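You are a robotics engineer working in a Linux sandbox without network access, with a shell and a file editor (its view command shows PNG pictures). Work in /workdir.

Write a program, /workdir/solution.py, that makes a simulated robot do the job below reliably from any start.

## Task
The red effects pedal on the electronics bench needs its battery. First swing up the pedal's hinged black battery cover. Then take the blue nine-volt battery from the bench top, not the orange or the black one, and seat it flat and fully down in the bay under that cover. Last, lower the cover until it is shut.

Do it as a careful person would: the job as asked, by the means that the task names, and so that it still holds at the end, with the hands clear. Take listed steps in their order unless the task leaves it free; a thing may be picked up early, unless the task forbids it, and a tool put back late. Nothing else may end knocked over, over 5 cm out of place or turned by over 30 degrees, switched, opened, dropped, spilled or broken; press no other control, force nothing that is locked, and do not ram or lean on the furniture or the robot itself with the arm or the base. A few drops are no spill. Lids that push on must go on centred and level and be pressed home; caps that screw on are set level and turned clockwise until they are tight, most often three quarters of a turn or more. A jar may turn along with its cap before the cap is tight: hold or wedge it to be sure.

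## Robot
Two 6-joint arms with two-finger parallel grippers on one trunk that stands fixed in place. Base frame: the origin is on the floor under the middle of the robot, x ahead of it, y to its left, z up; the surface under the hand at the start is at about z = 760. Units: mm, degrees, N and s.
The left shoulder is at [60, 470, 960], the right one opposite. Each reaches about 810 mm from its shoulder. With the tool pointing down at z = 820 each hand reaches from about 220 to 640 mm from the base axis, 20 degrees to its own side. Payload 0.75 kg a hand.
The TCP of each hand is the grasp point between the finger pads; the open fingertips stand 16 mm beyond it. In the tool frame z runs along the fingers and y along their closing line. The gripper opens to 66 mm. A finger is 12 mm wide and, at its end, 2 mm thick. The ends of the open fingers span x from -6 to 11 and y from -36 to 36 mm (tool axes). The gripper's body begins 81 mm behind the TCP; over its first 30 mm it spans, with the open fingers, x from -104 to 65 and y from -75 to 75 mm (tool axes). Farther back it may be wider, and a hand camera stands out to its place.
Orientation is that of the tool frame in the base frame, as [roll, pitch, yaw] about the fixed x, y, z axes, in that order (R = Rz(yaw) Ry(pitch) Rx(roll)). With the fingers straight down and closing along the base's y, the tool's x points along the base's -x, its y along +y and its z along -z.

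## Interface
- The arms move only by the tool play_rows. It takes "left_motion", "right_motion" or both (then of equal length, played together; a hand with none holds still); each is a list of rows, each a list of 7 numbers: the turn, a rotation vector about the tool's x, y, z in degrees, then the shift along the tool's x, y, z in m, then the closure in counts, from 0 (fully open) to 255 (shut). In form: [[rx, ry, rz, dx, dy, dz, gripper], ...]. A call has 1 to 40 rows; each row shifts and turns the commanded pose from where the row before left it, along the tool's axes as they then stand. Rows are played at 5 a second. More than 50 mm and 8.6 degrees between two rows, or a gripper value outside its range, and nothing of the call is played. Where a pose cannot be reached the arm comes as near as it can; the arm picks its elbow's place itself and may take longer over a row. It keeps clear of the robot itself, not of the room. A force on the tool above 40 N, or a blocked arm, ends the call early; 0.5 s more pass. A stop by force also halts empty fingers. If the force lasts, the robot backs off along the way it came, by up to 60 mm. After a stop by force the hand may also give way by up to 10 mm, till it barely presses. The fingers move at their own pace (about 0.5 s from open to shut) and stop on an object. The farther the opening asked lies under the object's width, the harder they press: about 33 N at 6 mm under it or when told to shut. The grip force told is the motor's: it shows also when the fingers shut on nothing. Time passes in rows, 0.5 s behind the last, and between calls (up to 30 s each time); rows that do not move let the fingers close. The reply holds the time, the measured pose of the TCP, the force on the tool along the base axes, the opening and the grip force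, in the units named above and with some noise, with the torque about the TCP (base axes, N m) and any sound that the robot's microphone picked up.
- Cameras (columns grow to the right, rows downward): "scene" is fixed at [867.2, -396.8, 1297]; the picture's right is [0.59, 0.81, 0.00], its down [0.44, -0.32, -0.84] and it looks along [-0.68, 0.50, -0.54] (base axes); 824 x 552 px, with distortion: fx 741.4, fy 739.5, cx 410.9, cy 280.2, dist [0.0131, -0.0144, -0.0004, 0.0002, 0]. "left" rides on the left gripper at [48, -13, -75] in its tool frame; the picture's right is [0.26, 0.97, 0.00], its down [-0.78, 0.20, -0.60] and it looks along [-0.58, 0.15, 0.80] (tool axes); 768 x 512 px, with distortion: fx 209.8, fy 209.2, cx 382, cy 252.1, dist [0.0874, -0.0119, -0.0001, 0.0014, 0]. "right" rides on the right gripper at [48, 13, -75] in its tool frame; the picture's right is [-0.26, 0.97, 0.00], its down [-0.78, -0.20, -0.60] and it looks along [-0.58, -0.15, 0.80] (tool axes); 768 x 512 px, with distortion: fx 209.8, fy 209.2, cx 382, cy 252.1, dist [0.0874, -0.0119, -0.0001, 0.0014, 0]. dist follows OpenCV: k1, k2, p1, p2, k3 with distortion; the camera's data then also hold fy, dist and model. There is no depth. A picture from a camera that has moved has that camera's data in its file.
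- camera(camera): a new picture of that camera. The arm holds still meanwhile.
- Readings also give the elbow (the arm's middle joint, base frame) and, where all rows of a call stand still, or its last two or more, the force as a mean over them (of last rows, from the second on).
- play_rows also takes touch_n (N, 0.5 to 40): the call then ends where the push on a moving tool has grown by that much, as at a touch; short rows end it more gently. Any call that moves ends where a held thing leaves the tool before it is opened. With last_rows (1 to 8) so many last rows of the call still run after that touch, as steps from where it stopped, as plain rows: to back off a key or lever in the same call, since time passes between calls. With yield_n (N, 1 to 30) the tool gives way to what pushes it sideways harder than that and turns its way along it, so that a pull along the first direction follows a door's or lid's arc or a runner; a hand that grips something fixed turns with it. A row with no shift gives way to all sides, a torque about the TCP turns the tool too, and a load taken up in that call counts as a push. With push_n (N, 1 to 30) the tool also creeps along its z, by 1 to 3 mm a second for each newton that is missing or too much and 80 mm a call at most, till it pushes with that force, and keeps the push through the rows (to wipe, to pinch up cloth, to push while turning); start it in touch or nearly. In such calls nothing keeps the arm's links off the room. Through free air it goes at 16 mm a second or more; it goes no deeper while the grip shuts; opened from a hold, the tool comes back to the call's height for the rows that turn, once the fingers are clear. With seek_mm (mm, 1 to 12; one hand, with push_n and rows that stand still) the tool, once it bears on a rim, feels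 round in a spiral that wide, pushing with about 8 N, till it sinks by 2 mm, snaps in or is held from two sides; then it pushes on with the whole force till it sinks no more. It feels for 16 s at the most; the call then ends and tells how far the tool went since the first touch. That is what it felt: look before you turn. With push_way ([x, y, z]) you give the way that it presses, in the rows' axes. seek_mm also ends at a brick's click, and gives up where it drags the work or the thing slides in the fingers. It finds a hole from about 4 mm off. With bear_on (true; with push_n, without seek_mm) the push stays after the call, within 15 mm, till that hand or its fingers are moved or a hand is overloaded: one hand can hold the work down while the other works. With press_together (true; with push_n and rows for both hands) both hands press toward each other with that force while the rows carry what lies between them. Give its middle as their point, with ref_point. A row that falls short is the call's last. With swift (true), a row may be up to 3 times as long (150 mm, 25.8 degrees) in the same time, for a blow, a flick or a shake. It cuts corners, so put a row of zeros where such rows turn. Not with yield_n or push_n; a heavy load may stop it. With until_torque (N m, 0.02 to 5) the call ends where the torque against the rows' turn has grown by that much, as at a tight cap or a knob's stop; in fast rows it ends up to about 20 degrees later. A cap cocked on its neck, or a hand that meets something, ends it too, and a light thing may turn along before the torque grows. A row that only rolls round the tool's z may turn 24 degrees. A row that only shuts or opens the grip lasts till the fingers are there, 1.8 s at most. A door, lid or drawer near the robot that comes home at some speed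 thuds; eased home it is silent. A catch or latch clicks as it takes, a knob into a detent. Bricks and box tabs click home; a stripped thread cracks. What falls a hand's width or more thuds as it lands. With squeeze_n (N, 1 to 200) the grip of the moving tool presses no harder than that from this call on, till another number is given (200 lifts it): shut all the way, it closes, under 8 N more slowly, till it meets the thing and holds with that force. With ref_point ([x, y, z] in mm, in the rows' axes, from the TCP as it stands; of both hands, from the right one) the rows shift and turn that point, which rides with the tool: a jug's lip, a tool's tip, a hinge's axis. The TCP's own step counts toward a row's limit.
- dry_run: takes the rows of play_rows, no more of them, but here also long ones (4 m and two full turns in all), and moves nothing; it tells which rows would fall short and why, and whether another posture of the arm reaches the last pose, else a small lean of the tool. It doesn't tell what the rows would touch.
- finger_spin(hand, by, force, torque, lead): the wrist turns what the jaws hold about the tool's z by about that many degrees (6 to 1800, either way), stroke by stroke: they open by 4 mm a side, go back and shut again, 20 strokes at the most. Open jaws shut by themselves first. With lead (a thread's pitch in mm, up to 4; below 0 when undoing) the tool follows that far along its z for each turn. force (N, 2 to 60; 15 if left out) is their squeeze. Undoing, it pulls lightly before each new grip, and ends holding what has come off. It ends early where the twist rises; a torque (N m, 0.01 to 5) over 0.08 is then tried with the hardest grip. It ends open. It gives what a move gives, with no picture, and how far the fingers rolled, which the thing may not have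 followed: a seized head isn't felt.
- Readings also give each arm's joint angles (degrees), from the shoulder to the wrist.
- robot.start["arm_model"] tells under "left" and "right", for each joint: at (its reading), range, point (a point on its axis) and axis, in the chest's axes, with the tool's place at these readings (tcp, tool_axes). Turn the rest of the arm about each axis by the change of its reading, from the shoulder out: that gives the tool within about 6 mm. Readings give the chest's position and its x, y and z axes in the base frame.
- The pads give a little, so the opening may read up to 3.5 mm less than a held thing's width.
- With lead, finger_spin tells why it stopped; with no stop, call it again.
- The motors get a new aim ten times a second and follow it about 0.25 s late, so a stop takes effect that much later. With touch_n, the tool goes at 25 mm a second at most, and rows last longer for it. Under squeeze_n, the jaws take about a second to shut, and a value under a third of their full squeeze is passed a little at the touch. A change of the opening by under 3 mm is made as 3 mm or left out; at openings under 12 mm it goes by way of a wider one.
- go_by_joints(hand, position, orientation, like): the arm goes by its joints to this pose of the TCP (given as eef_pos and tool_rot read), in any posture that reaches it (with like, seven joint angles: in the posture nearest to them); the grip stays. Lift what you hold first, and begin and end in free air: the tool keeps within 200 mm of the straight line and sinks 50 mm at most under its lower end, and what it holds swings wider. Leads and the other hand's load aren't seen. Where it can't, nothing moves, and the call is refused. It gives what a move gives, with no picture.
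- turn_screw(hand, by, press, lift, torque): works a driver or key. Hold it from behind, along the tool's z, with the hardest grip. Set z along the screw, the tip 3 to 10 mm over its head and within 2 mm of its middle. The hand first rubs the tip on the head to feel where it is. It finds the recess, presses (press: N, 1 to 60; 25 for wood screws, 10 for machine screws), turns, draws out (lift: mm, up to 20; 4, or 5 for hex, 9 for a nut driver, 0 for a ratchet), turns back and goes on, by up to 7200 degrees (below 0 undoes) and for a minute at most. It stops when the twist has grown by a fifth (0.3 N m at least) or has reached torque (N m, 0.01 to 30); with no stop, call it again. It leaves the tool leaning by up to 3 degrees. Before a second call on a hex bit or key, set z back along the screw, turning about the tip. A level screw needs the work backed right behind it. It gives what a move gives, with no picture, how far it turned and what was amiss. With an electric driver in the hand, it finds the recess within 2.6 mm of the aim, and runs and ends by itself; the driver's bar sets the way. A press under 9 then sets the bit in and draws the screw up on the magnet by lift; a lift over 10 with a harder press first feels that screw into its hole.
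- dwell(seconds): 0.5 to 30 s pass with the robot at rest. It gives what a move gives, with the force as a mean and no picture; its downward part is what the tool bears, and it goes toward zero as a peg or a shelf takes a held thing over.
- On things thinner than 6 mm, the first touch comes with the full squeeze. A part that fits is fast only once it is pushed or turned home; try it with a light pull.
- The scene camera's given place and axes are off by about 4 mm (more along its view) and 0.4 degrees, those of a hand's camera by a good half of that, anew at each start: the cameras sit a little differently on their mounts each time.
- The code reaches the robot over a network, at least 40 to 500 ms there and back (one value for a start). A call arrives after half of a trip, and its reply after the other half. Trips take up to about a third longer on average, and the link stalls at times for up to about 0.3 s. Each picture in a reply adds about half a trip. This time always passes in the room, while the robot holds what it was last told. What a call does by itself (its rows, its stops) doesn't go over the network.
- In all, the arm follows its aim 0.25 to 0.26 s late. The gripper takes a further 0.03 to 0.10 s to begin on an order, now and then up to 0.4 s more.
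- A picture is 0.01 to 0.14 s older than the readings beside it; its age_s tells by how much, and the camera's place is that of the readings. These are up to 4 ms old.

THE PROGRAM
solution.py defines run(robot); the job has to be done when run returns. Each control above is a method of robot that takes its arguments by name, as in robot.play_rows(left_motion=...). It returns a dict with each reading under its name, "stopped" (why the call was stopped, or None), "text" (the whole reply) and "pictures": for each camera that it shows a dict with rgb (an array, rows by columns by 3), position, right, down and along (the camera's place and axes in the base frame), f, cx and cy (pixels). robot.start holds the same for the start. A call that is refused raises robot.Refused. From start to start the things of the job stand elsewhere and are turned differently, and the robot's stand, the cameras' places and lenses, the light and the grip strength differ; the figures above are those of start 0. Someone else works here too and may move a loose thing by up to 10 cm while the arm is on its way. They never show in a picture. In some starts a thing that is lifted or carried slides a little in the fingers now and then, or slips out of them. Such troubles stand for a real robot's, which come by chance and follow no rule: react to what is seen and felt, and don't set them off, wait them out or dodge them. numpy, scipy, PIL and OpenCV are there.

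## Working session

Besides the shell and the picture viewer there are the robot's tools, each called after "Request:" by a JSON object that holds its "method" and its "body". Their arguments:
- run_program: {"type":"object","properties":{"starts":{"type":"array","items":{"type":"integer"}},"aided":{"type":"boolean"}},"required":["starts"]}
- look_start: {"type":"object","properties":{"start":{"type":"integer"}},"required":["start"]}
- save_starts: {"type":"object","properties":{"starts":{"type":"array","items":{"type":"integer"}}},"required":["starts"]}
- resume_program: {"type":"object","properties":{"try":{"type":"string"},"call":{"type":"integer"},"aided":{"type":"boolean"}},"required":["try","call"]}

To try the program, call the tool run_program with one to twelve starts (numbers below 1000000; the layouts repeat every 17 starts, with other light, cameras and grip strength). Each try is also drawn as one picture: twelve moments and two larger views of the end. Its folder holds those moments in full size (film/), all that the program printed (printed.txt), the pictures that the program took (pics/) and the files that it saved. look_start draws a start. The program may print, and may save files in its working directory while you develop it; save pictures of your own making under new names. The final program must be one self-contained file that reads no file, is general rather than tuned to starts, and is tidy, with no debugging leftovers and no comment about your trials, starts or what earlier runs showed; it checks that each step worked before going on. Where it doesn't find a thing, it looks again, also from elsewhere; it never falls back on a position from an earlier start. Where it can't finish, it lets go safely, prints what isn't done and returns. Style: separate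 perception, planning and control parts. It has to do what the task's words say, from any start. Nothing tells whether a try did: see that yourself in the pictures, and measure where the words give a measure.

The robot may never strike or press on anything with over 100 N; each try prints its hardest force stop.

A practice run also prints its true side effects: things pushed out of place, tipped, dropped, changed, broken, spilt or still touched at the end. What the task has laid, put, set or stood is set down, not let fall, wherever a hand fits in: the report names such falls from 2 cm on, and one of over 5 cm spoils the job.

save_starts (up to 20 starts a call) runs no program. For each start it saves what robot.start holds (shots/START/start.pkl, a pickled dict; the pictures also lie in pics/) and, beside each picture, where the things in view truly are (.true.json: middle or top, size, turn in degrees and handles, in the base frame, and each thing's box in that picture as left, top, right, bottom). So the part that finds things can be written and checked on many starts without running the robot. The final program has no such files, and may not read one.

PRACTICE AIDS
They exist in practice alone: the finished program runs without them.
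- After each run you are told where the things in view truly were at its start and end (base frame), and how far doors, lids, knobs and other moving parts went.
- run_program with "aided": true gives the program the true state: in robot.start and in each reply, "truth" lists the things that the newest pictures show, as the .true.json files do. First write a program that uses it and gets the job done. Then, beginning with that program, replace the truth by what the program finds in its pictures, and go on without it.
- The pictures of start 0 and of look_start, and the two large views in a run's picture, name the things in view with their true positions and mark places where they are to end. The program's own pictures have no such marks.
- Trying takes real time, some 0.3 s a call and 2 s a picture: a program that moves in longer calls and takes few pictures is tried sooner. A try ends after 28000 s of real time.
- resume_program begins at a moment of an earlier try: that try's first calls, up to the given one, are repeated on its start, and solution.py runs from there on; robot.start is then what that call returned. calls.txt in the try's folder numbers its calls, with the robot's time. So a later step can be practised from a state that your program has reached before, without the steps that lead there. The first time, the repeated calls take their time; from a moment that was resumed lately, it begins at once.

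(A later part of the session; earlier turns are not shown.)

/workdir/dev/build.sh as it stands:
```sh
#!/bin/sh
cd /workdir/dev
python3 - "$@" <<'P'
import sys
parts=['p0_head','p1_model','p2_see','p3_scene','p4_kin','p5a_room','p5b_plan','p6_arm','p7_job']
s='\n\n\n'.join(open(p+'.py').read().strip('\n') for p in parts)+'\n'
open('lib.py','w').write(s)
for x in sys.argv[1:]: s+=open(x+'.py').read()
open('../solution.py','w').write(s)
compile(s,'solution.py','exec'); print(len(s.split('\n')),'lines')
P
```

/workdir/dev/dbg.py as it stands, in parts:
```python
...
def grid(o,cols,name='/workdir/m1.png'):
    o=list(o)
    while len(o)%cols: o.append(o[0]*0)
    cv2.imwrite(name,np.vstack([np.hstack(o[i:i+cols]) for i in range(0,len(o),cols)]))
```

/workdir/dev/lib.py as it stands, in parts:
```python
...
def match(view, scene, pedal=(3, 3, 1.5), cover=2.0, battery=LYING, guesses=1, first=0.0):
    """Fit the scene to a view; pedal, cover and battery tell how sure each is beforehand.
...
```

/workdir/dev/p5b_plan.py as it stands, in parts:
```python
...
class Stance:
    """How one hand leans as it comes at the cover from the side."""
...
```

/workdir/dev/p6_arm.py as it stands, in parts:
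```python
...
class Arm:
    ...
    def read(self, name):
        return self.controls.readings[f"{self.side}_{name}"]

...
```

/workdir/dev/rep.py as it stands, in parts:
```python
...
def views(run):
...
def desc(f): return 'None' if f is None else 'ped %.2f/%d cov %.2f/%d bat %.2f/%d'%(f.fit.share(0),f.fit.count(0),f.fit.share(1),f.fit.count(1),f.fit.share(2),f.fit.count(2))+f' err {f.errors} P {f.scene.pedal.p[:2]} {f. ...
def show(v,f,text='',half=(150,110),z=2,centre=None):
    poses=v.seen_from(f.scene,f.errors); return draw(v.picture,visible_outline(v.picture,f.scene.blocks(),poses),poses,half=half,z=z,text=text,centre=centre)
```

Request:
{"method": "run_program", "body": {"starts": [13,2,9,6], "aided": true}}

```text
start 13: the program ran to its end; ended at 224 s after 90 calls; force stops 0; side effects: none; picture: runs/023_start13/film.png
truly, at the start (base frame, mm): overdrive battery cover middle [521.0, -50.0, 802.0], turned to -0.0 degrees (shut 0.0, open 100.0); nine-volt battery middle [454.0, 26.0, 768.0], turned -29.0 degrees; overdrive battery bay top [527.0, -50.0, 778.0], turned -90.0 degrees; pick punch lever middle [555.0, -320.0, 903.0], turned to -0.0 degrees (shut 0.0, open 50.0); battery tester load button middle [514.0, 160.0, 792.0], slid to -0.0 (shut 0.0, open 3.0); celluloid strip middle [570.0, -185.0, 762.0], turned -84.0 degrees; celluloid strip middle [570.0, -185.0, 761.0], turned -90.0 degrees; battery tester middle [550.0, 160.0, 779.0], turned -90.0 degrees; overdrive footswitch middle [584.0, -50.0, 810.0], slid to -0.0 (shut 0.0, open 3.0); overdrive level knob middle [616.0, -72.0, 813.0], turned to 135.0 degrees (shut 0.0, open 270.0); overdrive pedal middle [570.0, -50.0, 782.0], turned -90.0 degrees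; nine-volt battery middle [585.0, 60.0, 768.0], turned -82.0 degrees; overdrive drive knob middle [616.0, -28.0, 813.0], turned to 67.5 degrees (shut 0.0, open 270.0); second red patch lead plug middle [510.0, 293.0, 766.0], turned -179.0 degrees; metronome pendulum middle [544.0, -502.0, 884.0], turned to 0.0 degrees (shut -30.0, open 30.0); metronome tempo weight middle [541.0, -501.0, 873.0], slid to -0.0 (shut 0.0, open 80.0)
truly, at the end (base frame, mm): overdrive battery cover middle [521.0, -54.0, 802.0], turned to -0.0 degrees (shut 0.0, open 100.0); nine-volt battery middle [526.0, -52.0, 786.0], turned -87.0 degrees; overdrive battery bay top [527.0, -54.0, 778.0], turned -87.0 degrees; pick punch lever middle [555.0, -320.0, 903.0], turned to -0.0 degrees (shut 0.0, open 50.0); second red patch lead plug middle [510.0, 293.0, 766.0], turned -179.0 degrees; battery tester load button middle [514.0, 160.0, 792.0], slid to -0.0 (shut 0.0, open 3.0); metronome pendulum middle [544.0, -502.0, 884.0], turned to 0.0 degrees (shut -30.0, open 30.0); celluloid strip middle [570.0, -185.0, 762.0], turned -84.0 degrees; celluloid strip middle [570.0, -185.0, 761.0], turned -90.0 degrees; battery tester middle [550.0, 160.0, 779.0], turned -90.0 degrees; second blue patch lead plug middle [580.0, 283.0, 766.0], turned -179.0 degrees; red patch lead middle [530.0, 460.0, 764.0]; overdrive footswitch middle [584.0, -51.0, 810.0], slid to -0.0 (shut 0.0, open 3.0); metronome middle [583.0, -509.0, 865.0], turned -100.0 degrees; overdrive level knob middle [617.0, -72.0, 813.0], turned to 135.0 degrees (shut 0.0, open 270.0); overdrive pedal middle [570.0, -52.0, 782.0], turned -87.0 degrees
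truly, parts that move: overdrive battery cover turns from 0 (shut) to 100 (open) degrees: -0 at the start, -0 to 98.1 on the way, -0 at the end; pick punch lever turns from 0 (shut) to 50 (open) degrees: -0 at the start, -0 to -0 on the way, -0 at the end; battery tester load button slides from 0 (shut) to 3 (open) mm: -0 at the start, -0 to -0 on the way, -0 at the end; overdrive footswitch slides from 0 (shut) to 3 (open) mm: -0 at the start, -0 to -0 on the way, -0 at the end; overdrive level knob turns from 0 (shut) to 270 (open) degrees: 135 at the start, 135 to 135 on the way, 135 at the end; overdrive drive knob turns from 0 (shut) to 270 (open) degrees: 67.5 at the start, 67.5 to 67.5 on the way, 67.5 at the end; metronome pendulum turns from -30 (shut) to 30 (open) degrees: 0 at the start, 0 to 0 on the way, 0 at the end; metronome tempo weight slides from 0 (shut) to 80 (open) mm: -0 at the start, -0 to -0 on the way, -0 at the end

start 2: the program ran to its end; ended at 171 s after 92 calls; force stops 3, the hardest at 41 N; side effects: none; picture: runs/023_start2/film.png
truly, at the start (base frame, mm): overdrive battery cover middle [521.0, -50.0, 802.0], turned to -0.0 degrees (shut 0.0, open 100.0); nine-volt battery middle [431.0, 139.0, 768.0], turned 1.0 degrees; overdrive battery bay top [527.0, -50.0, 778.0], turned -90.0 degrees; battery tester load button middle [514.0, 160.0, 792.0], slid to -0.0 (shut 0.0, open 3.0); battery tester middle [550.0, 160.0, 779.0], turned -90.0 degrees; pick punch lever middle [555.0, -320.0, 903.0], turned to -0.0 degrees (shut 0.0, open 50.0); second red patch lead plug middle [510.0, 293.0, 766.0], turned -179.0 degrees; nine-volt battery middle [585.0, 60.0, 768.0], turned -82.0 degrees; overdrive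 footswitch middle [584.0, -50.0, 810.0], slid to -0.0 (shut 0.0, open 3.0); second blue patch lead plug middle [580.0, 283.0, 766.0], turned -179.0 degrees; overdrive drive knob middle [616.0, -28.0, 813.0], turned to 67.5 degrees (shut 0.0, open 270.0); overdrive pedal middle [570.0, -50.0, 782.0], turned -90.0 degrees; celluloid strip middle [570.0, -185.0, 762.0], turned -84.0 degrees; celluloid strip middle [570.0, -185.0, 761.0], turned -90.0 degrees; overdrive level knob middle [616.0, -72.0, 813.0], turned to 135.0 degrees (shut 0.0, open 270.0); vacuum tube middle [706.0, 140.0, 821.0], turned -90.0 degrees
truly, at the end (base frame, mm): overdrive battery cover middle [562.0, -56.0, 840.0], turned to 97.6 degrees (shut 0.0, open 100.0); nine-volt battery middle [431.0, 150.0, 768.0], turned 8.0 degrees; overdrive battery bay top [528.0, -59.0, 778.0], turned -86.0 degrees; pick punch lever middle [555.0, -320.0, 903.0], turned to -0.0 degrees (shut 0.0, open 50.0); second red patch lead plug middle [510.0, 293.0, 766.0], turned -179.0 degrees; battery tester load button middle [514.0, 160.0, 792.0], slid to -0.0 (shut 0.0, open 3.0); metronome pendulum middle [544.0, -502.0, 884.0], turned to 0.0 degrees (shut -30.0, open 30.0); battery tester middle [550.0, 160.0, 779.0], turned -90.0 degrees; second blue patch lead plug middle [580.0, 283.0, 766.0], turned -179.0 degrees; metronome catch middle [529.0, -461.0, 780.0], turned to -0.0 degrees (shut 0.0, open 48.0); celluloid strip middle [570.0, -185.0, 762.0], turned -84.0 degrees; celluloid strip middle [570.0, -185.0, 761.0], turned -90.0 degrees; red patch lead middle [530.0, 460.0, 764.0]; metronome middle [583.0, -509.0, 865.0], turned -100.0 degrees; overdrive footswitch middle [585.0, -55.0, 810.0],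 slid to -0.0 (shut 0.0, open 3.0); blue patch lead middle [600.0, 450.0, 764.0]
truly, parts that move: overdrive battery cover turns from 0 (shut) to 100 (open) degrees: -0 at the start, -0 to 97.6 on the way, 97.6 at the end; battery tester load button slides from 0 (shut) to 3 (open) mm: -0 at the start, -0 to -0 on the way, -0 at the end; pick punch lever turns from 0 (shut) to 50 (open) degrees: -0 at the start, -0 to -0 on the way, -0 at the end; overdrive footswitch slides from 0 (shut) to 3 (open) mm: -0 at the start, -0 to -0 on the way, -0 at the end; overdrive drive knob turns from 0 (shut) to 270 (open) degrees: 67.5 at the start, 67.5 to 67.5 on the way, 67.5 at the end; overdrive level knob turns from 0 (shut) to 270 (open) degrees: 135 at the start, 135 to 135 on the way, 135 at the end; metronome pendulum turns from -30 (shut) to 30 (open) degrees: 0 at the start, 0 to 0 on the way, 0 at the end; metronome tempo weight slides from 0 (shut) to 80 (open) mm: -0 at the start, -0 to -0 on the way, -0 at the end
Not done: the battery is not seated.

start 9: the program ran to its end; ended at 153 s after 77 calls; force stops 0; side effects: none; picture: runs/023_start9/film.png
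truly, at the start (base frame, mm): overdrive battery cover middle [571.0, 0.0, 802.0], turned to -0.0 degrees (shut 0.0, open 100.0); nine-volt battery middle [493.0, 30.0, 768.0], turned 138.0 degrees; overdrive battery bay top [577.0, 0.0, 778.0], turned -90.0 degrees; pick punch lever middle [605.0, -270.0, 903.0], turned to -0.0 degrees (shut 0.0, open 50.0); celluloid strip middle [620.0, -135.0, 762.0], turned -84.0 degrees; celluloid strip middle [620.0, -135.0, 761.0], turned -90.0 degrees; overdrive footswitch middle [634.0, 0.0, 810.0], slid to -0.0 (shut 0.0, open 3.0); overdrive level knob middle [666.0, -22.0, 813.0], turned to 135.0 degrees (shut 0.0, open 270.0); overdrive pedal middle [620.0, 0.0, 782.0], turned -90.0 degrees; battery tester load button middle [564.0, 210.0, 792.0], slid to -0.0 (shut 0.0, open 3.0); overdrive drive knob middle [666.0, 22.0, 813.0], turned to 67.5 degrees (shut 0.0, open 270.0); metronome pendulum middle [594.0, -452.0, 884.0], turned to 0.0 degrees (shut -30.0, open 30.0); metronome tempo weight middle [591.0, -451.0, 873.0], slid to -0.0 (shut 0.0, open 80.0); metronome catch middle [579.0, -411.0, 780.0], turned to -0.0 degrees (shut 0.0, open 48.0); battery tester middle [600.0, 210.0, 779.0], turned -90.0 degrees; nine-volt battery middle [635.0, 110.0, 768.0], turned -82.0 degrees
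truly, at the end (base frame, mm): overdrive battery cover middle [611.0, 3.0, 840.0], turned to 95.6 degrees (shut 0.0, open 100.0); nine-volt battery middle [441.0, 58.0, 768.0], turned 140.0 degrees; overdrive battery bay top [578.0, 5.0, 778.0], turned -93.0 degrees; pick punch lever middle [605.0, -270.0, 903.0], turned to -0.0 degrees (shut 0.0, open 50.0); battery tester load button middle [564.0, 210.0, 792.0], slid to -0.0 (shut 0.0, open 3.0); second red patch lead plug middle [560.0, 343.0, 766.0], turned -179.0 degrees; battery tester middle [600.0, 210.0, 779.0], turned -90.0 degrees; second blue patch lead plug middle [630.0, 333.0, 766.0], turned -179.0 degrees; metronome middle [634.0, -459.0, 865.0], turned -100.0 degrees; celluloid strip middle [620.0, -135.0, 762.0], turned -84.0 degrees; celluloid strip middle [620.0, -135.0, 761.0], turned -90.0 degrees; red patch lead middle [580.0, 510.0, 764.0]; nine-volt battery middle [635.0, 110.0, 768.0], turned -82.0 degrees
truly, parts that move: overdrive battery cover turns from 0 (shut) to 100 (open) degrees: -0 at the start, -0 to 95.6 on the way, 95.6 at the end; pick punch lever turns from 0 (shut) to 50 (open) degrees: -0 at the start, -0 to -0 on the way, -0 at the end; overdrive footswitch slides from 0 (shut) to 3 (open) mm: -0 at the start, -0 to -0 on the way, -0 at the end; overdrive level knob turns from 0 (shut) to 270 (open) degrees: 135 at the start, 135 to 135 on the way, 135 at the end; battery tester load button slides from 0 (shut) to 3 (open) mm: -0 at the start, -0 to -0 on the way, -0 at the end; overdrive drive knob turns from 0 (shut) to 270 (open) degrees: 67.5 at the start, 67.5 to 67.5 on the way, 67.5 at the end; metronome pendulum turns from -30 (shut) to 30 (open) degrees: 0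 at the start, 0 to 0 on the way, 0 at the end; metronome tempo weight slides from 0 (shut) to 80 (open) mm: -0 at the start, -0 to -0 on the way, -0 at the end
Not done: the battery is not seated.

start 6: the program ran to its end; ended at 238 s after 104 calls; force stops 0; side effects: none; picture: runs/023_start6/film.png
truly, at the start (base frame, mm): overdrive battery cover middle [521.0, -50.0, 802.0], turned to -0.0 degrees (shut 0.0, open 100.0); nine-volt battery middle [446.0, 28.0, 768.0], turned 62.0 degrees; overdrive battery bay top [527.0, -50.0, 778.0], turned -90.0 degrees; battery tester load button middle [514.0, 160.0, 792.0], slid to -0.0 (shut 0.0, open 3.0); battery tester middle [550.0, 160.0, 779.0], turned -90.0 degrees; nine-volt battery middle [585.0, 60.0, 768.0], turned -82.0 degrees; overdrive footswitch middle [584.0, -50.0, 810.0], slid to -0.0 (shut 0.0, open 3.0); overdrive pedal middle [570.0, -50.0, 782.0], turned -90.0 degrees; overdrive drive knob middle [616.0, -28.0, 813.0], turned to 67.5 degrees (shut 0.0, open 270.0); pick punch lever middle [555.0, -320.0, 903.0], turned to -0.0 degrees (shut 0.0, open 50.0); second red patch lead plug middle [510.0, 293.0, 766.0], turned -179.0 degrees; overdrive level knob middle [616.0, -72.0, 813.0], turned to 135.0 degrees (shut 0.0, open 270.0); second blue patch lead plug middle [580.0, 283.0, 766.0], turned -179.0 degrees; vacuum tube middle [706.0, 90.0, 821.0], turned -90.0 degrees; vacuum tube middle [706.0, 40.0, 821.0], turned -90.0 degrees; vacuum tube middle [706.0, 140.0, 821.0], turned -90.0 degrees
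truly, at the end (base frame, mm): overdrive battery cover middle [521.0, -53.0, 802.0], turned to -0.0 degrees (shut 0.0, open 100.0); nine-volt battery middle [527.0, -53.0, 786.0], turned -88.0 degrees; overdrive battery bay top [527.0, -53.0, 778.0], turned -89.0 degrees; pick punch lever middle [555.0, -320.0, 903.0], turned to -0.0 degrees (shut 0.0, open 50.0); second red patch lead plug middle [510.0, 293.0, 766.0], turned -179.0 degrees; battery tester load button middle [514.0, 160.0, 792.0], slid to -0.0 (shut 0.0, open 3.0); metronome pendulum middle [544.0, -502.0, 884.0], turned to 0.0 degrees (shut -30.0, open 30.0); battery tester middle [550.0, 160.0, 779.0], turned -90.0 degrees; second blue patch lead plug middle [580.0, 283.0, 766.0], turned -179.0 degrees; celluloid strip middle [570.0, -185.0, 762.0], turned -84.0 degrees; celluloid strip middle [570.0, -185.0, 761.0], turned -90.0 degrees; metronome catch middle [529.0, -461.0, 780.0], turned to -0.0 degrees (shut 0.0, open 48.0); red patch lead middle [530.0, 460.0, 764.0]; overdrive footswitch middle [584.0, -51.0, 810.0], slid to -0.0 (shut 0.0, open 3.0); overdrive level knob middle [616.0, -73.0, 813.0], turned to 135.0 degrees (shut 0.0, open 270.0); metronome middle [583.0, -509.0, 865.0], turned -100.0 degrees
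truly, parts that move: overdrive battery cover turns from 0 (shut) to 100 (open) degrees: -0 at the start, -0 to 95.6 on the way, -0 at the end; battery tester load button slides from 0 (shut) to 3 (open) mm: -0 at the start, -0 to -0 on the way, -0 at the end; overdrive footswitch slides from 0 (shut) to 3 (open) mm: -0 at the start, -0 to -0 on the way, -0 at the end; overdrive drive knob turns from 0 (shut) to 270 (open) degrees: 67.5 at the start, 67.5 to 67.5 on the way, 67.5 at the end; pick punch lever turns from 0 (shut) to 50 (open) degrees: -0 at the start, -0 to -0 on the way, -0 at the end; overdrive level knob turns from 0 (shut) to 270 (open) degrees: 135 at the start, 135 to 135 on the way, 135 at the end; metronome pendulum turns from -30 (shut) to 30 (open) degrees: 0 at the start, 0 to 0 on the way, 0 at the end; metronome catch turns from 0 (shut) to 48 (open) degrees: -0 at the start, -0 to -0 on the way, -0 at the end
```

```bash
cd /workdir; cat > dev/tr.sh <<'E'
#!/bin/sh
# tr.sh run from to
f=$(ls -d /workdir/runs/$1*|head -1)/trace.txt
awk -F'[][]' -v a=${2:-0} -v b=${3:-9999} '$2>=a && $2<=b' $f | sed -e 's/  */ /g' -e 's/\[ /[/g' -e 's/ \]/]/g' -e 's/other z.*//' -e 's/the commanded pose is now the measured one//' -e 's/Stance(.*)//' | cut -c1-${4:-230}
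E
chmod +x dev/tr.sh; dev/tr.sh 023_start13 13 21; dev/tr.sh 023_start13 70; echo; dev/tr.sh 023_start2 13
```

```text
[13] go l 4 at [514.8 -35. 48.] miss [0.3 0.2 0. -0.1 -0.1 -0.1] 
[13] settle l 0 True [0.3 0.2 0. -0.1 -0.1 -0.1]
[13] == pry left  t 37.6
[14] go l 5 at [516.2 -33.1 48.8] miss [-0.8 0.1 -0.3 -0.5 1.5 0.9] touch
[15] push l [-0. -0. -14.] at [515.7 -32.2 48.1] F [-6.2, 4.6, 21.0] lead [-0.1 3.2 1.2 -0.8 -0.5 1.7] q2 54.9 open 66.1 
[16] push l [-0. -0. -16.] at [515.4 -31.8 48.1] F [8.2, -6.4, 4.2] lead [-0. 1.4 0.8 0.2 -0.4 1.4] q2 54.9 open 66.1 
[17] !! play_rows stopped in row 6 (left hand): the arm was blocked (hand on something outside);  [] [('stops so far', 1)]
[17] push l [-0. -0. -24.8] at [515.6 -31.8 48.] F [0.0, 1.3, 0.8] lead [-0. 0. -0. -0. 0. 0.] q2 54.9 open 66.1 
[18] push l [-0. -0. -26.] at [515.5 -30.6 50.7] F [4.2, -1.7, 13.4] lead [0. 2.8 0.6 -0.9 -0.3 1.1] q2 54.5 open 66.1 
[19] push l [-0. -0. -26.] at [515.9 -29.6 53.3] F [4.1, -2.3, 11.5] lead [0.1 2.7 0.9 -0.5 -0.6 0.7] q2 54.1 open 66.1 
[20] push l [-0. -0. -26.] at [516.3 -29.3 55.9] F [2.7, -0.8, 13.1] lead [0. 2.6 1. -0.8 -0.5 0.8] q2 53.9 open 66.1 
[21] push l [0. 0. 0.] at [518.1 -27.9 55.9] F [7.4, -6.4, -3.8] lead [0.1 -0.5 0.1 -0.1 -0.1 -0.3] q2 53.9 open 66.1 
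[21] == swing_up left  30 t 55.0
[71] go r 41 at [572.2 -148.9 155.5] miss [0.3 -2.4 -2. -0.4 0.3 -0.3] 
[73] LOOK r ped 0.76/182 cov 0.89/74 bat 0.89/48 err [-0.2 0.1 0.3 -1. -0.1 -0.1] P [564. -61.1] 0.9 cover 97.6 B [-44.9 2.4 26.8] -90 1 || P [570.0, -52.0] 3.0 0 cover 98.1 B [-43.9 2.3 26.] -90 0
[74] grip r 0 0.0
[75] go r 10 at [583.6 -94.6 108.5] miss [-1.1 0. 0.3 0.3 0.1 0.2] 
[76] go r 28 at [490. -78.8 75.4] miss [0.8 0.2 -1.3 0. 0.3 0.] touch
[77] go r 8 at [490.7 -77.3 65.1] miss [-1.5 -0.8 -3.9 -0.2 0.7 0.2] touch
[78] push r [-0. -0. -4.] at [490.3 -77.4 64.9] F [3.1, 2.8, 0.3] lead [-0. -0.7 0.2 -0.6 -0.1 0.5] q2 41.1 open 0.0 
[79] push r [-0. -0. -8.] at [489.8 -77.8 64.8] F [1.2, 0.7, 1.0] lead [0. -0.4 0.4 -0.5 -0.3 0.2] q2 41.0 open 0.0 
[80] push r [-0. -0. -12.] at [489.3 -78. 64.8] F [2.4, 2.3, 0.9] lead [-0. -0.1 0.4 -0.4 -0.2 -0.] q2 40.9 open 0.0 
[81] push r [-0. -0. -16.] at [489.4 -78.7 64.4] F [8.1, 3.5, 2.8] lead [0. 0.1 0.3 -1.1 0. 0.5] q2 40.8 open 0.0 
[82] !! play_rows None ['heard: click'] [('heard', 'click'), ('stops so far', 1)]
[82] push r [-0. -0. -20.] at [487.9 -80.3 61.8] F [-8.0, -6.9, 7.4] lead [-0. 0.1 0.4 0. -0.1 -0.5] q2 40.8 open 0.0 
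[83] push r [0. 0. 0.] at [488.3 -79.9 62.3] F [2.0, 0.2, -1.1] lead [-0. -1.1 0.4 0.2 -0.2 -0.] q2 40.8 open 0.0 
[84] go r 3 at [488.6 -78.4 101.6] miss [0.6 0.3 -0.3 0.2 -0.1 0.1] 
[86] go r 43 at [427.6 -64.8 125.6] miss [1.4 1.4 -0.6 -0. 0. 0.1] 
[87] grip r 66 65.5
[89] LOOK r ped 0.97/153 cov 1.00/92 bat 0.00/0 err [0.2 -0.1 -0.1 0.4 -0.4 0.1] P [565.5 -62.7] 0.9 cover -0.3 B [-44.9 2.4 26.8] -90 1 || P [570.0, -52.0] 3.0 0 cover -0.0 B [-43.9 2.3 26.] -90 0
[90] go r 13 at [297.3 -269.2 244.9] miss [2.7 -0.8 -4.9 -1.2 0.5 -0.5] 

[13] go l 4 at [510.6 -38.5 48.9] miss [-1. 2.2 -0.8 0.2 0. -0.2] 
[14] settle l 1 True [0.4 0.8 -0.3 -0. -0.4 0.8]
[14] == pry left  t 34.8
[15] go l 5 at [510.5 -35.4 48.9] miss [-0.6 0.8 -0.5 -0.1 1.2 0.5] touch
[16] push l [-0. -0. -14.] at [510.7 -34.9 48.5] F [-4.8, 3.6, 19.9] lead [-0. 3. 1.5 0.4 -0.3 0.6] q2 54.8 open 66.0 
[17] push l [-0. -0. -16.] at [510.9 -35.4 48.8] F [-5.3, 4.8, 9.6] lead [-0.1 1.2 1. 0.6 -0.1 0.4] q2 54.9 open 66.0 
[18] push l [-0. -0. -24.8] at [510.7 -35.1 50.2] F [11.7, -9.4, 9.4] lead [0. 2.2 0.9 -0.5 -0.4 1.4] q2 54.7 open 66.0 
[19] !! play_rows stopped in row 5 (left hand): the force on the tool passed its limit at 40 N (the readings are from after the stop);  [] [('stops so far', '1, the hardest at 40 N')]
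[19] push l [-0. -0. -24.8] at [511.1 -35.5 52.] F [1.3, -1.7, 1.6] lead [-0. 0. -0. -0.1 0. 0.] q2 54.8 open 66.0 
[20] push l [-0. -0. -24.8] at [511.5 -34.5 53.1] F [3.4, -1.7, 9.6] lead [0.1 2.2 1. 0.9 -0.3 0.3] q2 54.6 open 66.0 
[21] push l [-0. -0. -24.8] at [511.9 -34. 54.7] F [-2.1, 3.4, 12.6] lead [0. 2.3 1.1 0.9 -0.2 -0.3] q2 54.4 open 66.0 
[22] push l [0. 0. 0.] at [513.3 -34.4 56.9] F [-4.3, 3.7, -1.1] lead [0. -0.6 0.6 2.2 -0. -2.3] q2 54.3 open 66.0 
[22] == swing_up left  30 t 49.1
[23] go l 17 at [517.9 -31.4 80.4] miss [-0. -0.6 0.5 0. 0.4 0.] touch
[25] LOOK l ped 0.70/151 cov 0.94/50 bat 0.00/0 err [-0. -0. 0.1 -0.2 0.1 -0.2] P [564.4 -62.1] 1.7 cover 27.1 B [-138.8 189.2 8.5] -1 0 || P [571.0, -54.0] 3.0 0 cover 27.4 B [-129.7 200.1 8.] -2 0
[25] == swing_up left  80 t 54.5
[26] go l 24 at [562.1 -30.7 115.4] miss [0.6 -0. -3.4 0.1 0.2 0.2] touch
[28] LOOK l ped 0.53/79 cov 0.66/42 bat 0.00/0 err [-0. -0.1 -0. -0. 0.2 -0.] P [564.4 -62.1] 1.7 cover 79.2 B [-138.8 189.2 8.5] -1 0 || P [571.0, -56.0] 4.0 0 cover 80.7 B [-126.1 204.3 8.] -3 0
[28] == swing_up left  95.0 t 63.6
[29] go l 6 at [580.6 -29.4 117.1] miss [0.4 -0.8 -2.8 0.2 0.1 0.3] touch
[31] LOOK l ped 0.65/63 cov 0.65/45 bat 0.00/0 err [-0. -0.1 -0. -0. 0.2 -0.] P [564.5 -63.2] 3.0 cover 95.1 B [-138.8 189.2 8.5] -1 0 || P [571.0, -56.0] 4.0 0 cover 96.4 B [-126.1 204.3 8.] -3 0
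[31] LOOK l ped 0.65/64 cov 0.66/46 bat 0.00/0 err [-0. 0. 0. 0. 0. 0.] P [564.3 -63.3] 3.2 cover 95.3 B [-138.8 189.2 8.5] -1 0 || P [571.0, -56.0] 4.0 0 cover 96.4 B [-126.1 204.3 8.] -3 0
[32] go l 2 at [576.9 -29.8 110.2] miss [-0.4 -1.3 4.4 0.3 -0.6 -0.2] 
[33] go l 4 at [560.6 9.3 135.1] miss [-0.7 0.8 0. -0.2 0.5 0.3] 
[35] go l 40 at [427.5 -30. 127.7] miss [-0.2 -0.9 -2.7 -0.3 0.2 -0.] 
[37] LOOK l ped 0.96/340 cov 0.89/90 bat 0.12/4 err [0.2 0.2 0.2 0.7 -0.1 -0.3] P [565.5 -61.5] 3.8 cover 96.6 B [-138.8 189.2 8.5] -1 0 || P [571.0, -56.0] 4.0 0 cover 97.6 B [-126.1 204.3 8.] -3 0
[37] == pick Grasp(side='right', quarter=1, tilt=45) t 86.5
[38] go l 13 at [295.2 270.2 247.] miss [4.8 -0.2 -7. 1.4 0.5 0.2] 
[39] go r 22 at [418.1 112.9 82.7] miss [-3.4 1. 8.6 0.8 -0.5 -0.] 
[41] LOOK r ped 0.00/0 cov 0.00/0 bat 0.23/15 err [0.4 0.6 0.7 -1.7 0.9 -1.3] P [565.5 -61.5] 3.8 cover 96.6 B [-138.8 189.2 8.5] -1 0 || P [571.0, -56.0] 4.0 0 cover 97.6 B [-126.1 204.3 8.] -3 0
[42] grip r 59 59.0
[43] go r 3 at [416. 112.3 48.1] miss [-1.3 1.6 4.2 0.8 0.1 -0.] 
[45] settle r 2 True [-0.3 0.4 -0.7 -0.6 -0.8 -0.8]
[47] LOOK r ped 0.00/0 cov 0.00/0 bat 0.51/31 err [0. -0.1 0.7 -1.5 1.7 -1.4] P [565.5 -61.5] 3.8 cover 96.6 B [-138.8 189.2 8.5] -1 0 || P [571.0, -56.0] 4.0 0 cover 97.6 B [-126.1 204.3 8.] -3 0
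[48] go r 6 at [417.9 116.3 37.6] miss [-3.2 -2.4 -11.3 -1.2 0.9 0.] 
[58] settle r 10 False [-2.9 -0.8 -8.2 -1. 0.4 0.1]
[59] !! play_rows stopped in row 1 (right hand): the force on the tool passed its limit at 41 N (the readings are from after the stop);  [] [('stops so far', '2, the hardest at 41 N')]
[59] grip r 0 33.2
[59] == pick Grasp(side='right', quarter=1, tilt=45) t 117.2
[60] grip r 66 65.8
[61] go r 2 at [409.4 112.7 81.9] miss [5.3 1.2 9.4 0.3 -1. 0.9] 
[63] LOOK r ped 0.00/0 cov 0.00/0 bat 0.36/23 err [0.4 0.8 0.9 -1.7 0.8 -1.2] P [565.5 -61.5] 3.8 cover 96.6 B [-138.8 189.2 8.5] -1 0 || P [571.0, -56.0] 4.0 0 cover 97.6 B [-127.5 212.4 8.] 0 0
[64] grip r 59 59.0
[65] go r 2 at [410.2 110.6 42.7] miss [4.5 3.3 9.6 0.7 -1.6 0.4] 
[72] settle r 7 True [0.6 -0.4 0.1 -0.6 -0.4 -0.3]
[74] LOOK r ped 0.00/0 cov 0.00/0 bat 1.00/55 err [-0. -0.5 1. -2.4 2.4 -1.2] P [565.5 -61.5] 3.8 cover 96.6 B [-112.4 216.1 16.5] -7 3 || P [571.0, -56.0] 4.0 0 cover 97.6 B [-127.5 212.4 8.] 0 0
[75] go r 9 at [445.3 147.2 96.4] miss [-6.5 -4.8 -62.1 -3.6 2.8 0.1] 
[76] !! play_rows stopped in row 1 (right hand): the force on the tool passed its limit at 40 N (the readings are from after the stop);  [] [('stops so far', '3, the hardest at 41 N')]
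[76] settle r 1 False [-6.6 -6.6 -55.8 -3.8 2.6 0.]
[77] grip r 0 0.0
[77] == pick Grasp(side='left', quarter=0, tilt=45) t 139.0
[78] go r 21 at [301.5 -272.9 246.6] miss [-1.5 2.9 -6.6 -0.5 0.8 -0.1] 
[79] go l 22 at [434.3 147. 92.7] miss [0.4 -0.2 6.6 -1. -0.6 0.2] 
[81] LOOK l ped 0.88/151 cov 0.83/15 bat 0.39/23 err [-0. -0. 0.2 0.4 -0.1 0.] P [566.4 -62.8] 4.0 cover 97.3 B [-112.4 216.1 16.5] -7 3 || P [571.0, -56.0] 4.0 0 cover 97.6 B [-125.3 215.3 8.] 4 0
[82] grip l 40 40.0
[83] go l 3 at [433.6 145.4 56.] miss [1.3 -0.3 4.3 -0.4 -0.4 0.3] 
[87] settle l 4 True [0.2 -0.7 0.2 -0.1 0.1 -0.1]
[89] LOOK l ped 0.86/107 cov 0.71/15 bat 0.30/19 err [-0. -0. 0.1 0.3 -0.2 0.] P [566.3 -63.1] 4.1 cover 97.7 B [-112.4 216.1 16.5] -7 3 || P [571.0, -56.0] 4.0 0 cover 97.6 B [-125.3 215.3 8.] 4 0
[89] LOOK l ped 0.86/107 cov 0.71/15 bat 0.25/16 err [-0. -0. 0. 0.2 -0.1 -0.] P [566.3 -63.3] 4.2 cover 98.2 B [-112.4 216.1 16.5] -7 3 || P [571.0, -56.0] 4.0 0 cover 97.6 B [-125.3 215.3 8.] 4 0
[90] go l 6 at [433.9 144.9 35.3] miss [0.5 -0.6 -1. -0.1 -0.2 0.1] 
[90] settle l 0 True [0.5 -0.6 -1. -0.1 -0.2 0.1]
[91] grip l 0 0.0
[92] go l 26 at [301. 270.3 240.7] miss [-1. -0.3 -0.7 -0.1 0.7 -0.4] 
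```

```bash
cd /workdir/dev; ./build.sh; cat > t12.py <<'E'
exec(open('rep.py').read())
ims=[]
for run,ns in (('023_start2',(12,28,31,41)),('023_start9',(8,12))):
    V=views(run); print(run,list(V))
    for n in ns:
        n=min(V,key=lambda k:abs(k-n))
        v,S,e=V[n](); f=match(v,S,cover=5.); print(n,desc(f)); ims.append(show(v,f,f'{run} {n}',half=(270,180),z=1.25,centre=(384,200)))
grid(ims,2)
E
python3 t12.py; ./tr.sh 023_start9 0 45
```

```text
1448 lines
023_start2 [4, 8, 12, 25, 28, 31, 37, 41, 47, 63, 74, 81, 89]
12 ped 0.67/88 cov 0.93/64 bat 0.00/0 err [ 0.  -0.  -0.  -0.2 -0.1 -0.3] P [563.8 -60.2] 0.0 cover -0.1 sur 0.7
28 ped 0.53/79 cov 0.66/42 bat 0.00/0 err [-0.  -0.1 -0.  -0.   0.2 -0. ] P [564.9 -63.7] 2.9 cover 79.2 sur 1.1
31 ped 0.65/63 cov 0.64/44 bat 0.00/0 err [-0.  -0.1 -0.  -0.   0.2 -0. ] P [564.5 -63.2] 3.0 cover 95.1 sur 1.1
41 ped 0.00/0 cov 0.00/0 bat 0.00/0 err [ 0. -0. -0.  0. -0.  0.] P [565.5 -61.5] 3.8 cover 96.6 sur 0.0
023_start9 [4, 8, 11, 23, 26, 29, 34, 38, 46, 53, 60, 66, 71]
8 ped 0.64/88 cov 0.86/64 bat 0.00/0 err [-0.4  0.1  0.1 -0.2 -0.9 -0.5] P [621.3   1.7] 0.2 cover 1.0 sur 3.2
11 ped 0.47/62 cov 0.82/61 bat 0.00/0 err [ 0.  -0.   0.  -0.3 -0.1 -0.3] P [621.8   2. ] -0.1 cover -0.3 sur 0.7
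[0] == lift_cover t 0.0
[1] go l 9 at [300.2 272.2 244.8] miss [-0.2 -2.2 -4.8 0.8 0.9 0.2] 
[2] go r 10 at [484.6 -6.3 126.4] miss [-0.7 0.6 -1.4 0.2 0.1 0.] 
[4] LOOK r ped 0.96/151 cov 1.00/93 bat 0.96/52 err [0.9 -0.5 0.3 -1.5 -0.5 0.9] P [620.9 -4.2] -0.6 cover 0.3 B [-127.9 30.5 8.5] 138 0 || P [620.0, 0.0] 0.0 0 cover -0.0 B [-127. 30. 8.] 138 0
[6] go r 50 at [553. -60.2 78.2] miss [1.1 0.3 -0.1 0.2 0. 0.4] 
[8] LOOK r ped 0.64/87 cov 0.90/64 bat 0.00/0 err [-0.4 0.1 0.1 -0.3 -1. -0.5] P [621.3 1.7] 0.2 cover 0.9 B [-127.9 30.5 8.5] 138 0 || P [620.0, 0.0] 0.0 0 cover -0.0 B [-179. 58. 8.] 140 0
[9] go r 8 at [562.8 -36.2 55.4] miss [-0.4 0.7 0.7 0. -0.2 -0.2] 
[9] settle r 0 True [-0.4 0.7 0.7 0. -0.2 -0.2]
[11] LOOK r ped 0.60/79 cov 0.79/53 bat 0.00/0 err [-0. -0. 0. -0.2 -0.1 -0.2] P [622.4 3.2] 0.2 cover -0.1 B [-127.9 30.5 8.5] 138 0 || P [620.0, 0.0] 0.0 0 cover -0.0 B [-179. 58. 8.] 140 0
[12] go r 4 at [568.4 -22.3 47.7] miss [-0.2 1.4 0.3 0.4 -0. 0.] 
[12] settle r 0 True [-0.2 1.4 0.3 0.4 -0. 0.]
[12] == pry right  t 33.3
[13] go r 5 at [569.5 -22.9 49.3] miss [-1. 0.3 -0.8 0.3 1.4 -0.8] touch
[14] push r [-0. -0. -14.] at [569. -23.3 48.8] F [15.3, 9.0, 15.5] lead [0.1 3.2 1.1 -1.7 -0.5 2.5] q2 57.0 open 66.0 
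[15] push r [-0. -0. -16.] at [569.1 -23.1 49.] F [-11.6, -8.8, 13.1] lead [0.1 1.4 0.9 -0.2 -0.3 1.4] q2 57.1 open 66.0 
[16] push r [-0. -0. -24.8] at [569.3 -23.1 49.] F [-1.5, -2.5, 15.2] lead [0. 2.2 1.2 -0.2 -0.1 2.9] q2 57.1 open 66.0 
[17] push r [-0. -0. -26.] at [568.9 -23.5 51.2] F [3.0, 0.5, 13.6] lead [0.1 2.8 1. -0.2 -0.4 1.1] q2 56.8 open 66.0 
[18] push r [-0. -0. -26.] at [569.2 -22.9 53.3] F [3.9, 0.0, 16.9] lead [0.1 2.5 1.2 -1.1 -0.4 1.4] q2 56.8 open 66.0 
[19] push r [-0. -0. -26.] at [569.6 -22.7 55.6] F [-6.6, -4.3, 17.5] lead [0.2 2.5 1.2 -1.2 -0.7 1.5] q2 56.8 open 66.0 
[20] push r [0. 0. 0.] at [570. -22.5 55.7] F [2.3, 0.1, -0.6] lead [0. -0.5 0. -0.1 -0. 0.3] q2 56.9 open 66.0 
[20] == swing_up right  30 t 48.6
[21] go r 18 at [574.2 -24.4 74.6] miss [2.2 -0.7 6.4 0.3 -0.5 -0.2] touch
[23] LOOK r ped 0.51/109 cov 0.98/54 bat 0.00/0 err [0.1 0. -0.1 -0.1 0.2 -0.3] P [622.4 3.2] 0.2 cover 25.5 B [-127.9 30.5 8.5] 138 0 || P [621.0, 2.0] -3.0 0 cover 25.5 B [-182.7 46.5 8.] 143 0
[23] == swing_up right  80 t 54.3
[24] go r 20 at [621.5 -26.1 110.9] miss [0.3 -2.1 1.1 -0.3 -0.5 -0.1] touch
[26] LOOK r ped 0.62/90 cov 0.65/41 bat 0.00/0 err [0.1 -0. -0.1 -0. 0.2 -0.3] P [622.4 3.] -2.3 cover 77.8 B [-127.9 30.5 8.5] 138 0 || P [621.0, 2.0] -3.0 0 cover 78.5 B [-182.7 46.5 8.] 143 0
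[26] LOOK r ped 0.60/87 cov 0.65/41 bat 0.00/0 err [-0. 0. -0. 0.1 -0. -0.1] P [622.4 3.] -2.3 cover 78.0 B [-127.9 30.5 8.5] 138 0 || P [621.0, 2.0] -3.0 0 cover 78.5 B [-182.7 46.5 8.] 143 0
[26] == swing_up right  95.0 t 62.7
[27] go r 11 at [637.8 -27.9 113.5] miss [0.8 -1.2 0.8 0. -0.1 -0.2] touch
[29] LOOK r ped 0.69/62 cov 0.67/42 bat 0.00/0 err [-0. 0.1 0. 0.2 -0. 0.] P [622.3 3.3] -2.7 cover 95.1 B [-127.9 30.5 8.5] 138 0 || P [621.0, 2.0] -3.0 0 cover 95.2 B [-182.7 46.5 8.] 143 0
[29] LOOK r ped 0.69/62 cov 0.69/44 bat 0.00/0 err [-0. 0. -0. 0.1 -0.1 -0.] P [622.4 3.5] -2.8 cover 95.2 B [-127.9 30.5 8.5] 138 0 || P [621.0, 2.0] -3.0 0 cover 95.2 B [-182.7 46.5 8.] 143 0
[30] go r 1 at [632.9 -27.6 105.4] miss [1.7 -1. 9.3 0. -0.8 -0.3] 
[31] go r 4 at [616. -66.4 128.3] miss [0.7 -1.2 2.3 -0. -0. 0.1] 
[32] go r 37 at [490.3 9.4 126.9] miss [-2.8 0.7 -1.9 0.1 0.4 -0.2] 
[34] LOOK r ped 0.92/241 cov 0.88/93 bat 0.00/0 err [0.1 0.1 0. 0.4 -0.2 0.] P [622.6 2.2] -3.1 cover 95.9 B [-127.9 30.5 8.5] 138 0 || P [621.0, 2.0] -3.0 0 cover 95.6 B [-182.7 46.5 8.] 143 0
[34] == pick Grasp(side='left', quarter=2, tilt=25) t 86.5
[35] go r 14 at [298.4 -272.3 246.3] miss [1.6 2.3 -6.3 -1.1 0.9 0.1] 
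[36] go l 14 at [494.2 40.1 86.4] miss [2.3 -0.3 5.7 -0.6 -1. -0.2] 
[38] LOOK l ped 0.88/215 cov 1.00/89 bat 0.00/0 err [-0.6 0.1 -0.3 1.3 0.2 1.3] P [621.7 2.5] -3.2 cover 95.5 B [-127.9 30.5 8.5] 138 0 || P [621.0, 2.0] -3.0 0 cover 95.6 B [-182.7 46.5 8.] 143 0
[39] grip l 40 40.0
[40] go l 3 at [495.9 40.4 50.8] miss [-0.3 -0.1 2.2 -0.4 -0.1 0.2] 
[44] settle l 4 True [0.2 -0. 0.9 -0.1 -0.2 -0.1]
```

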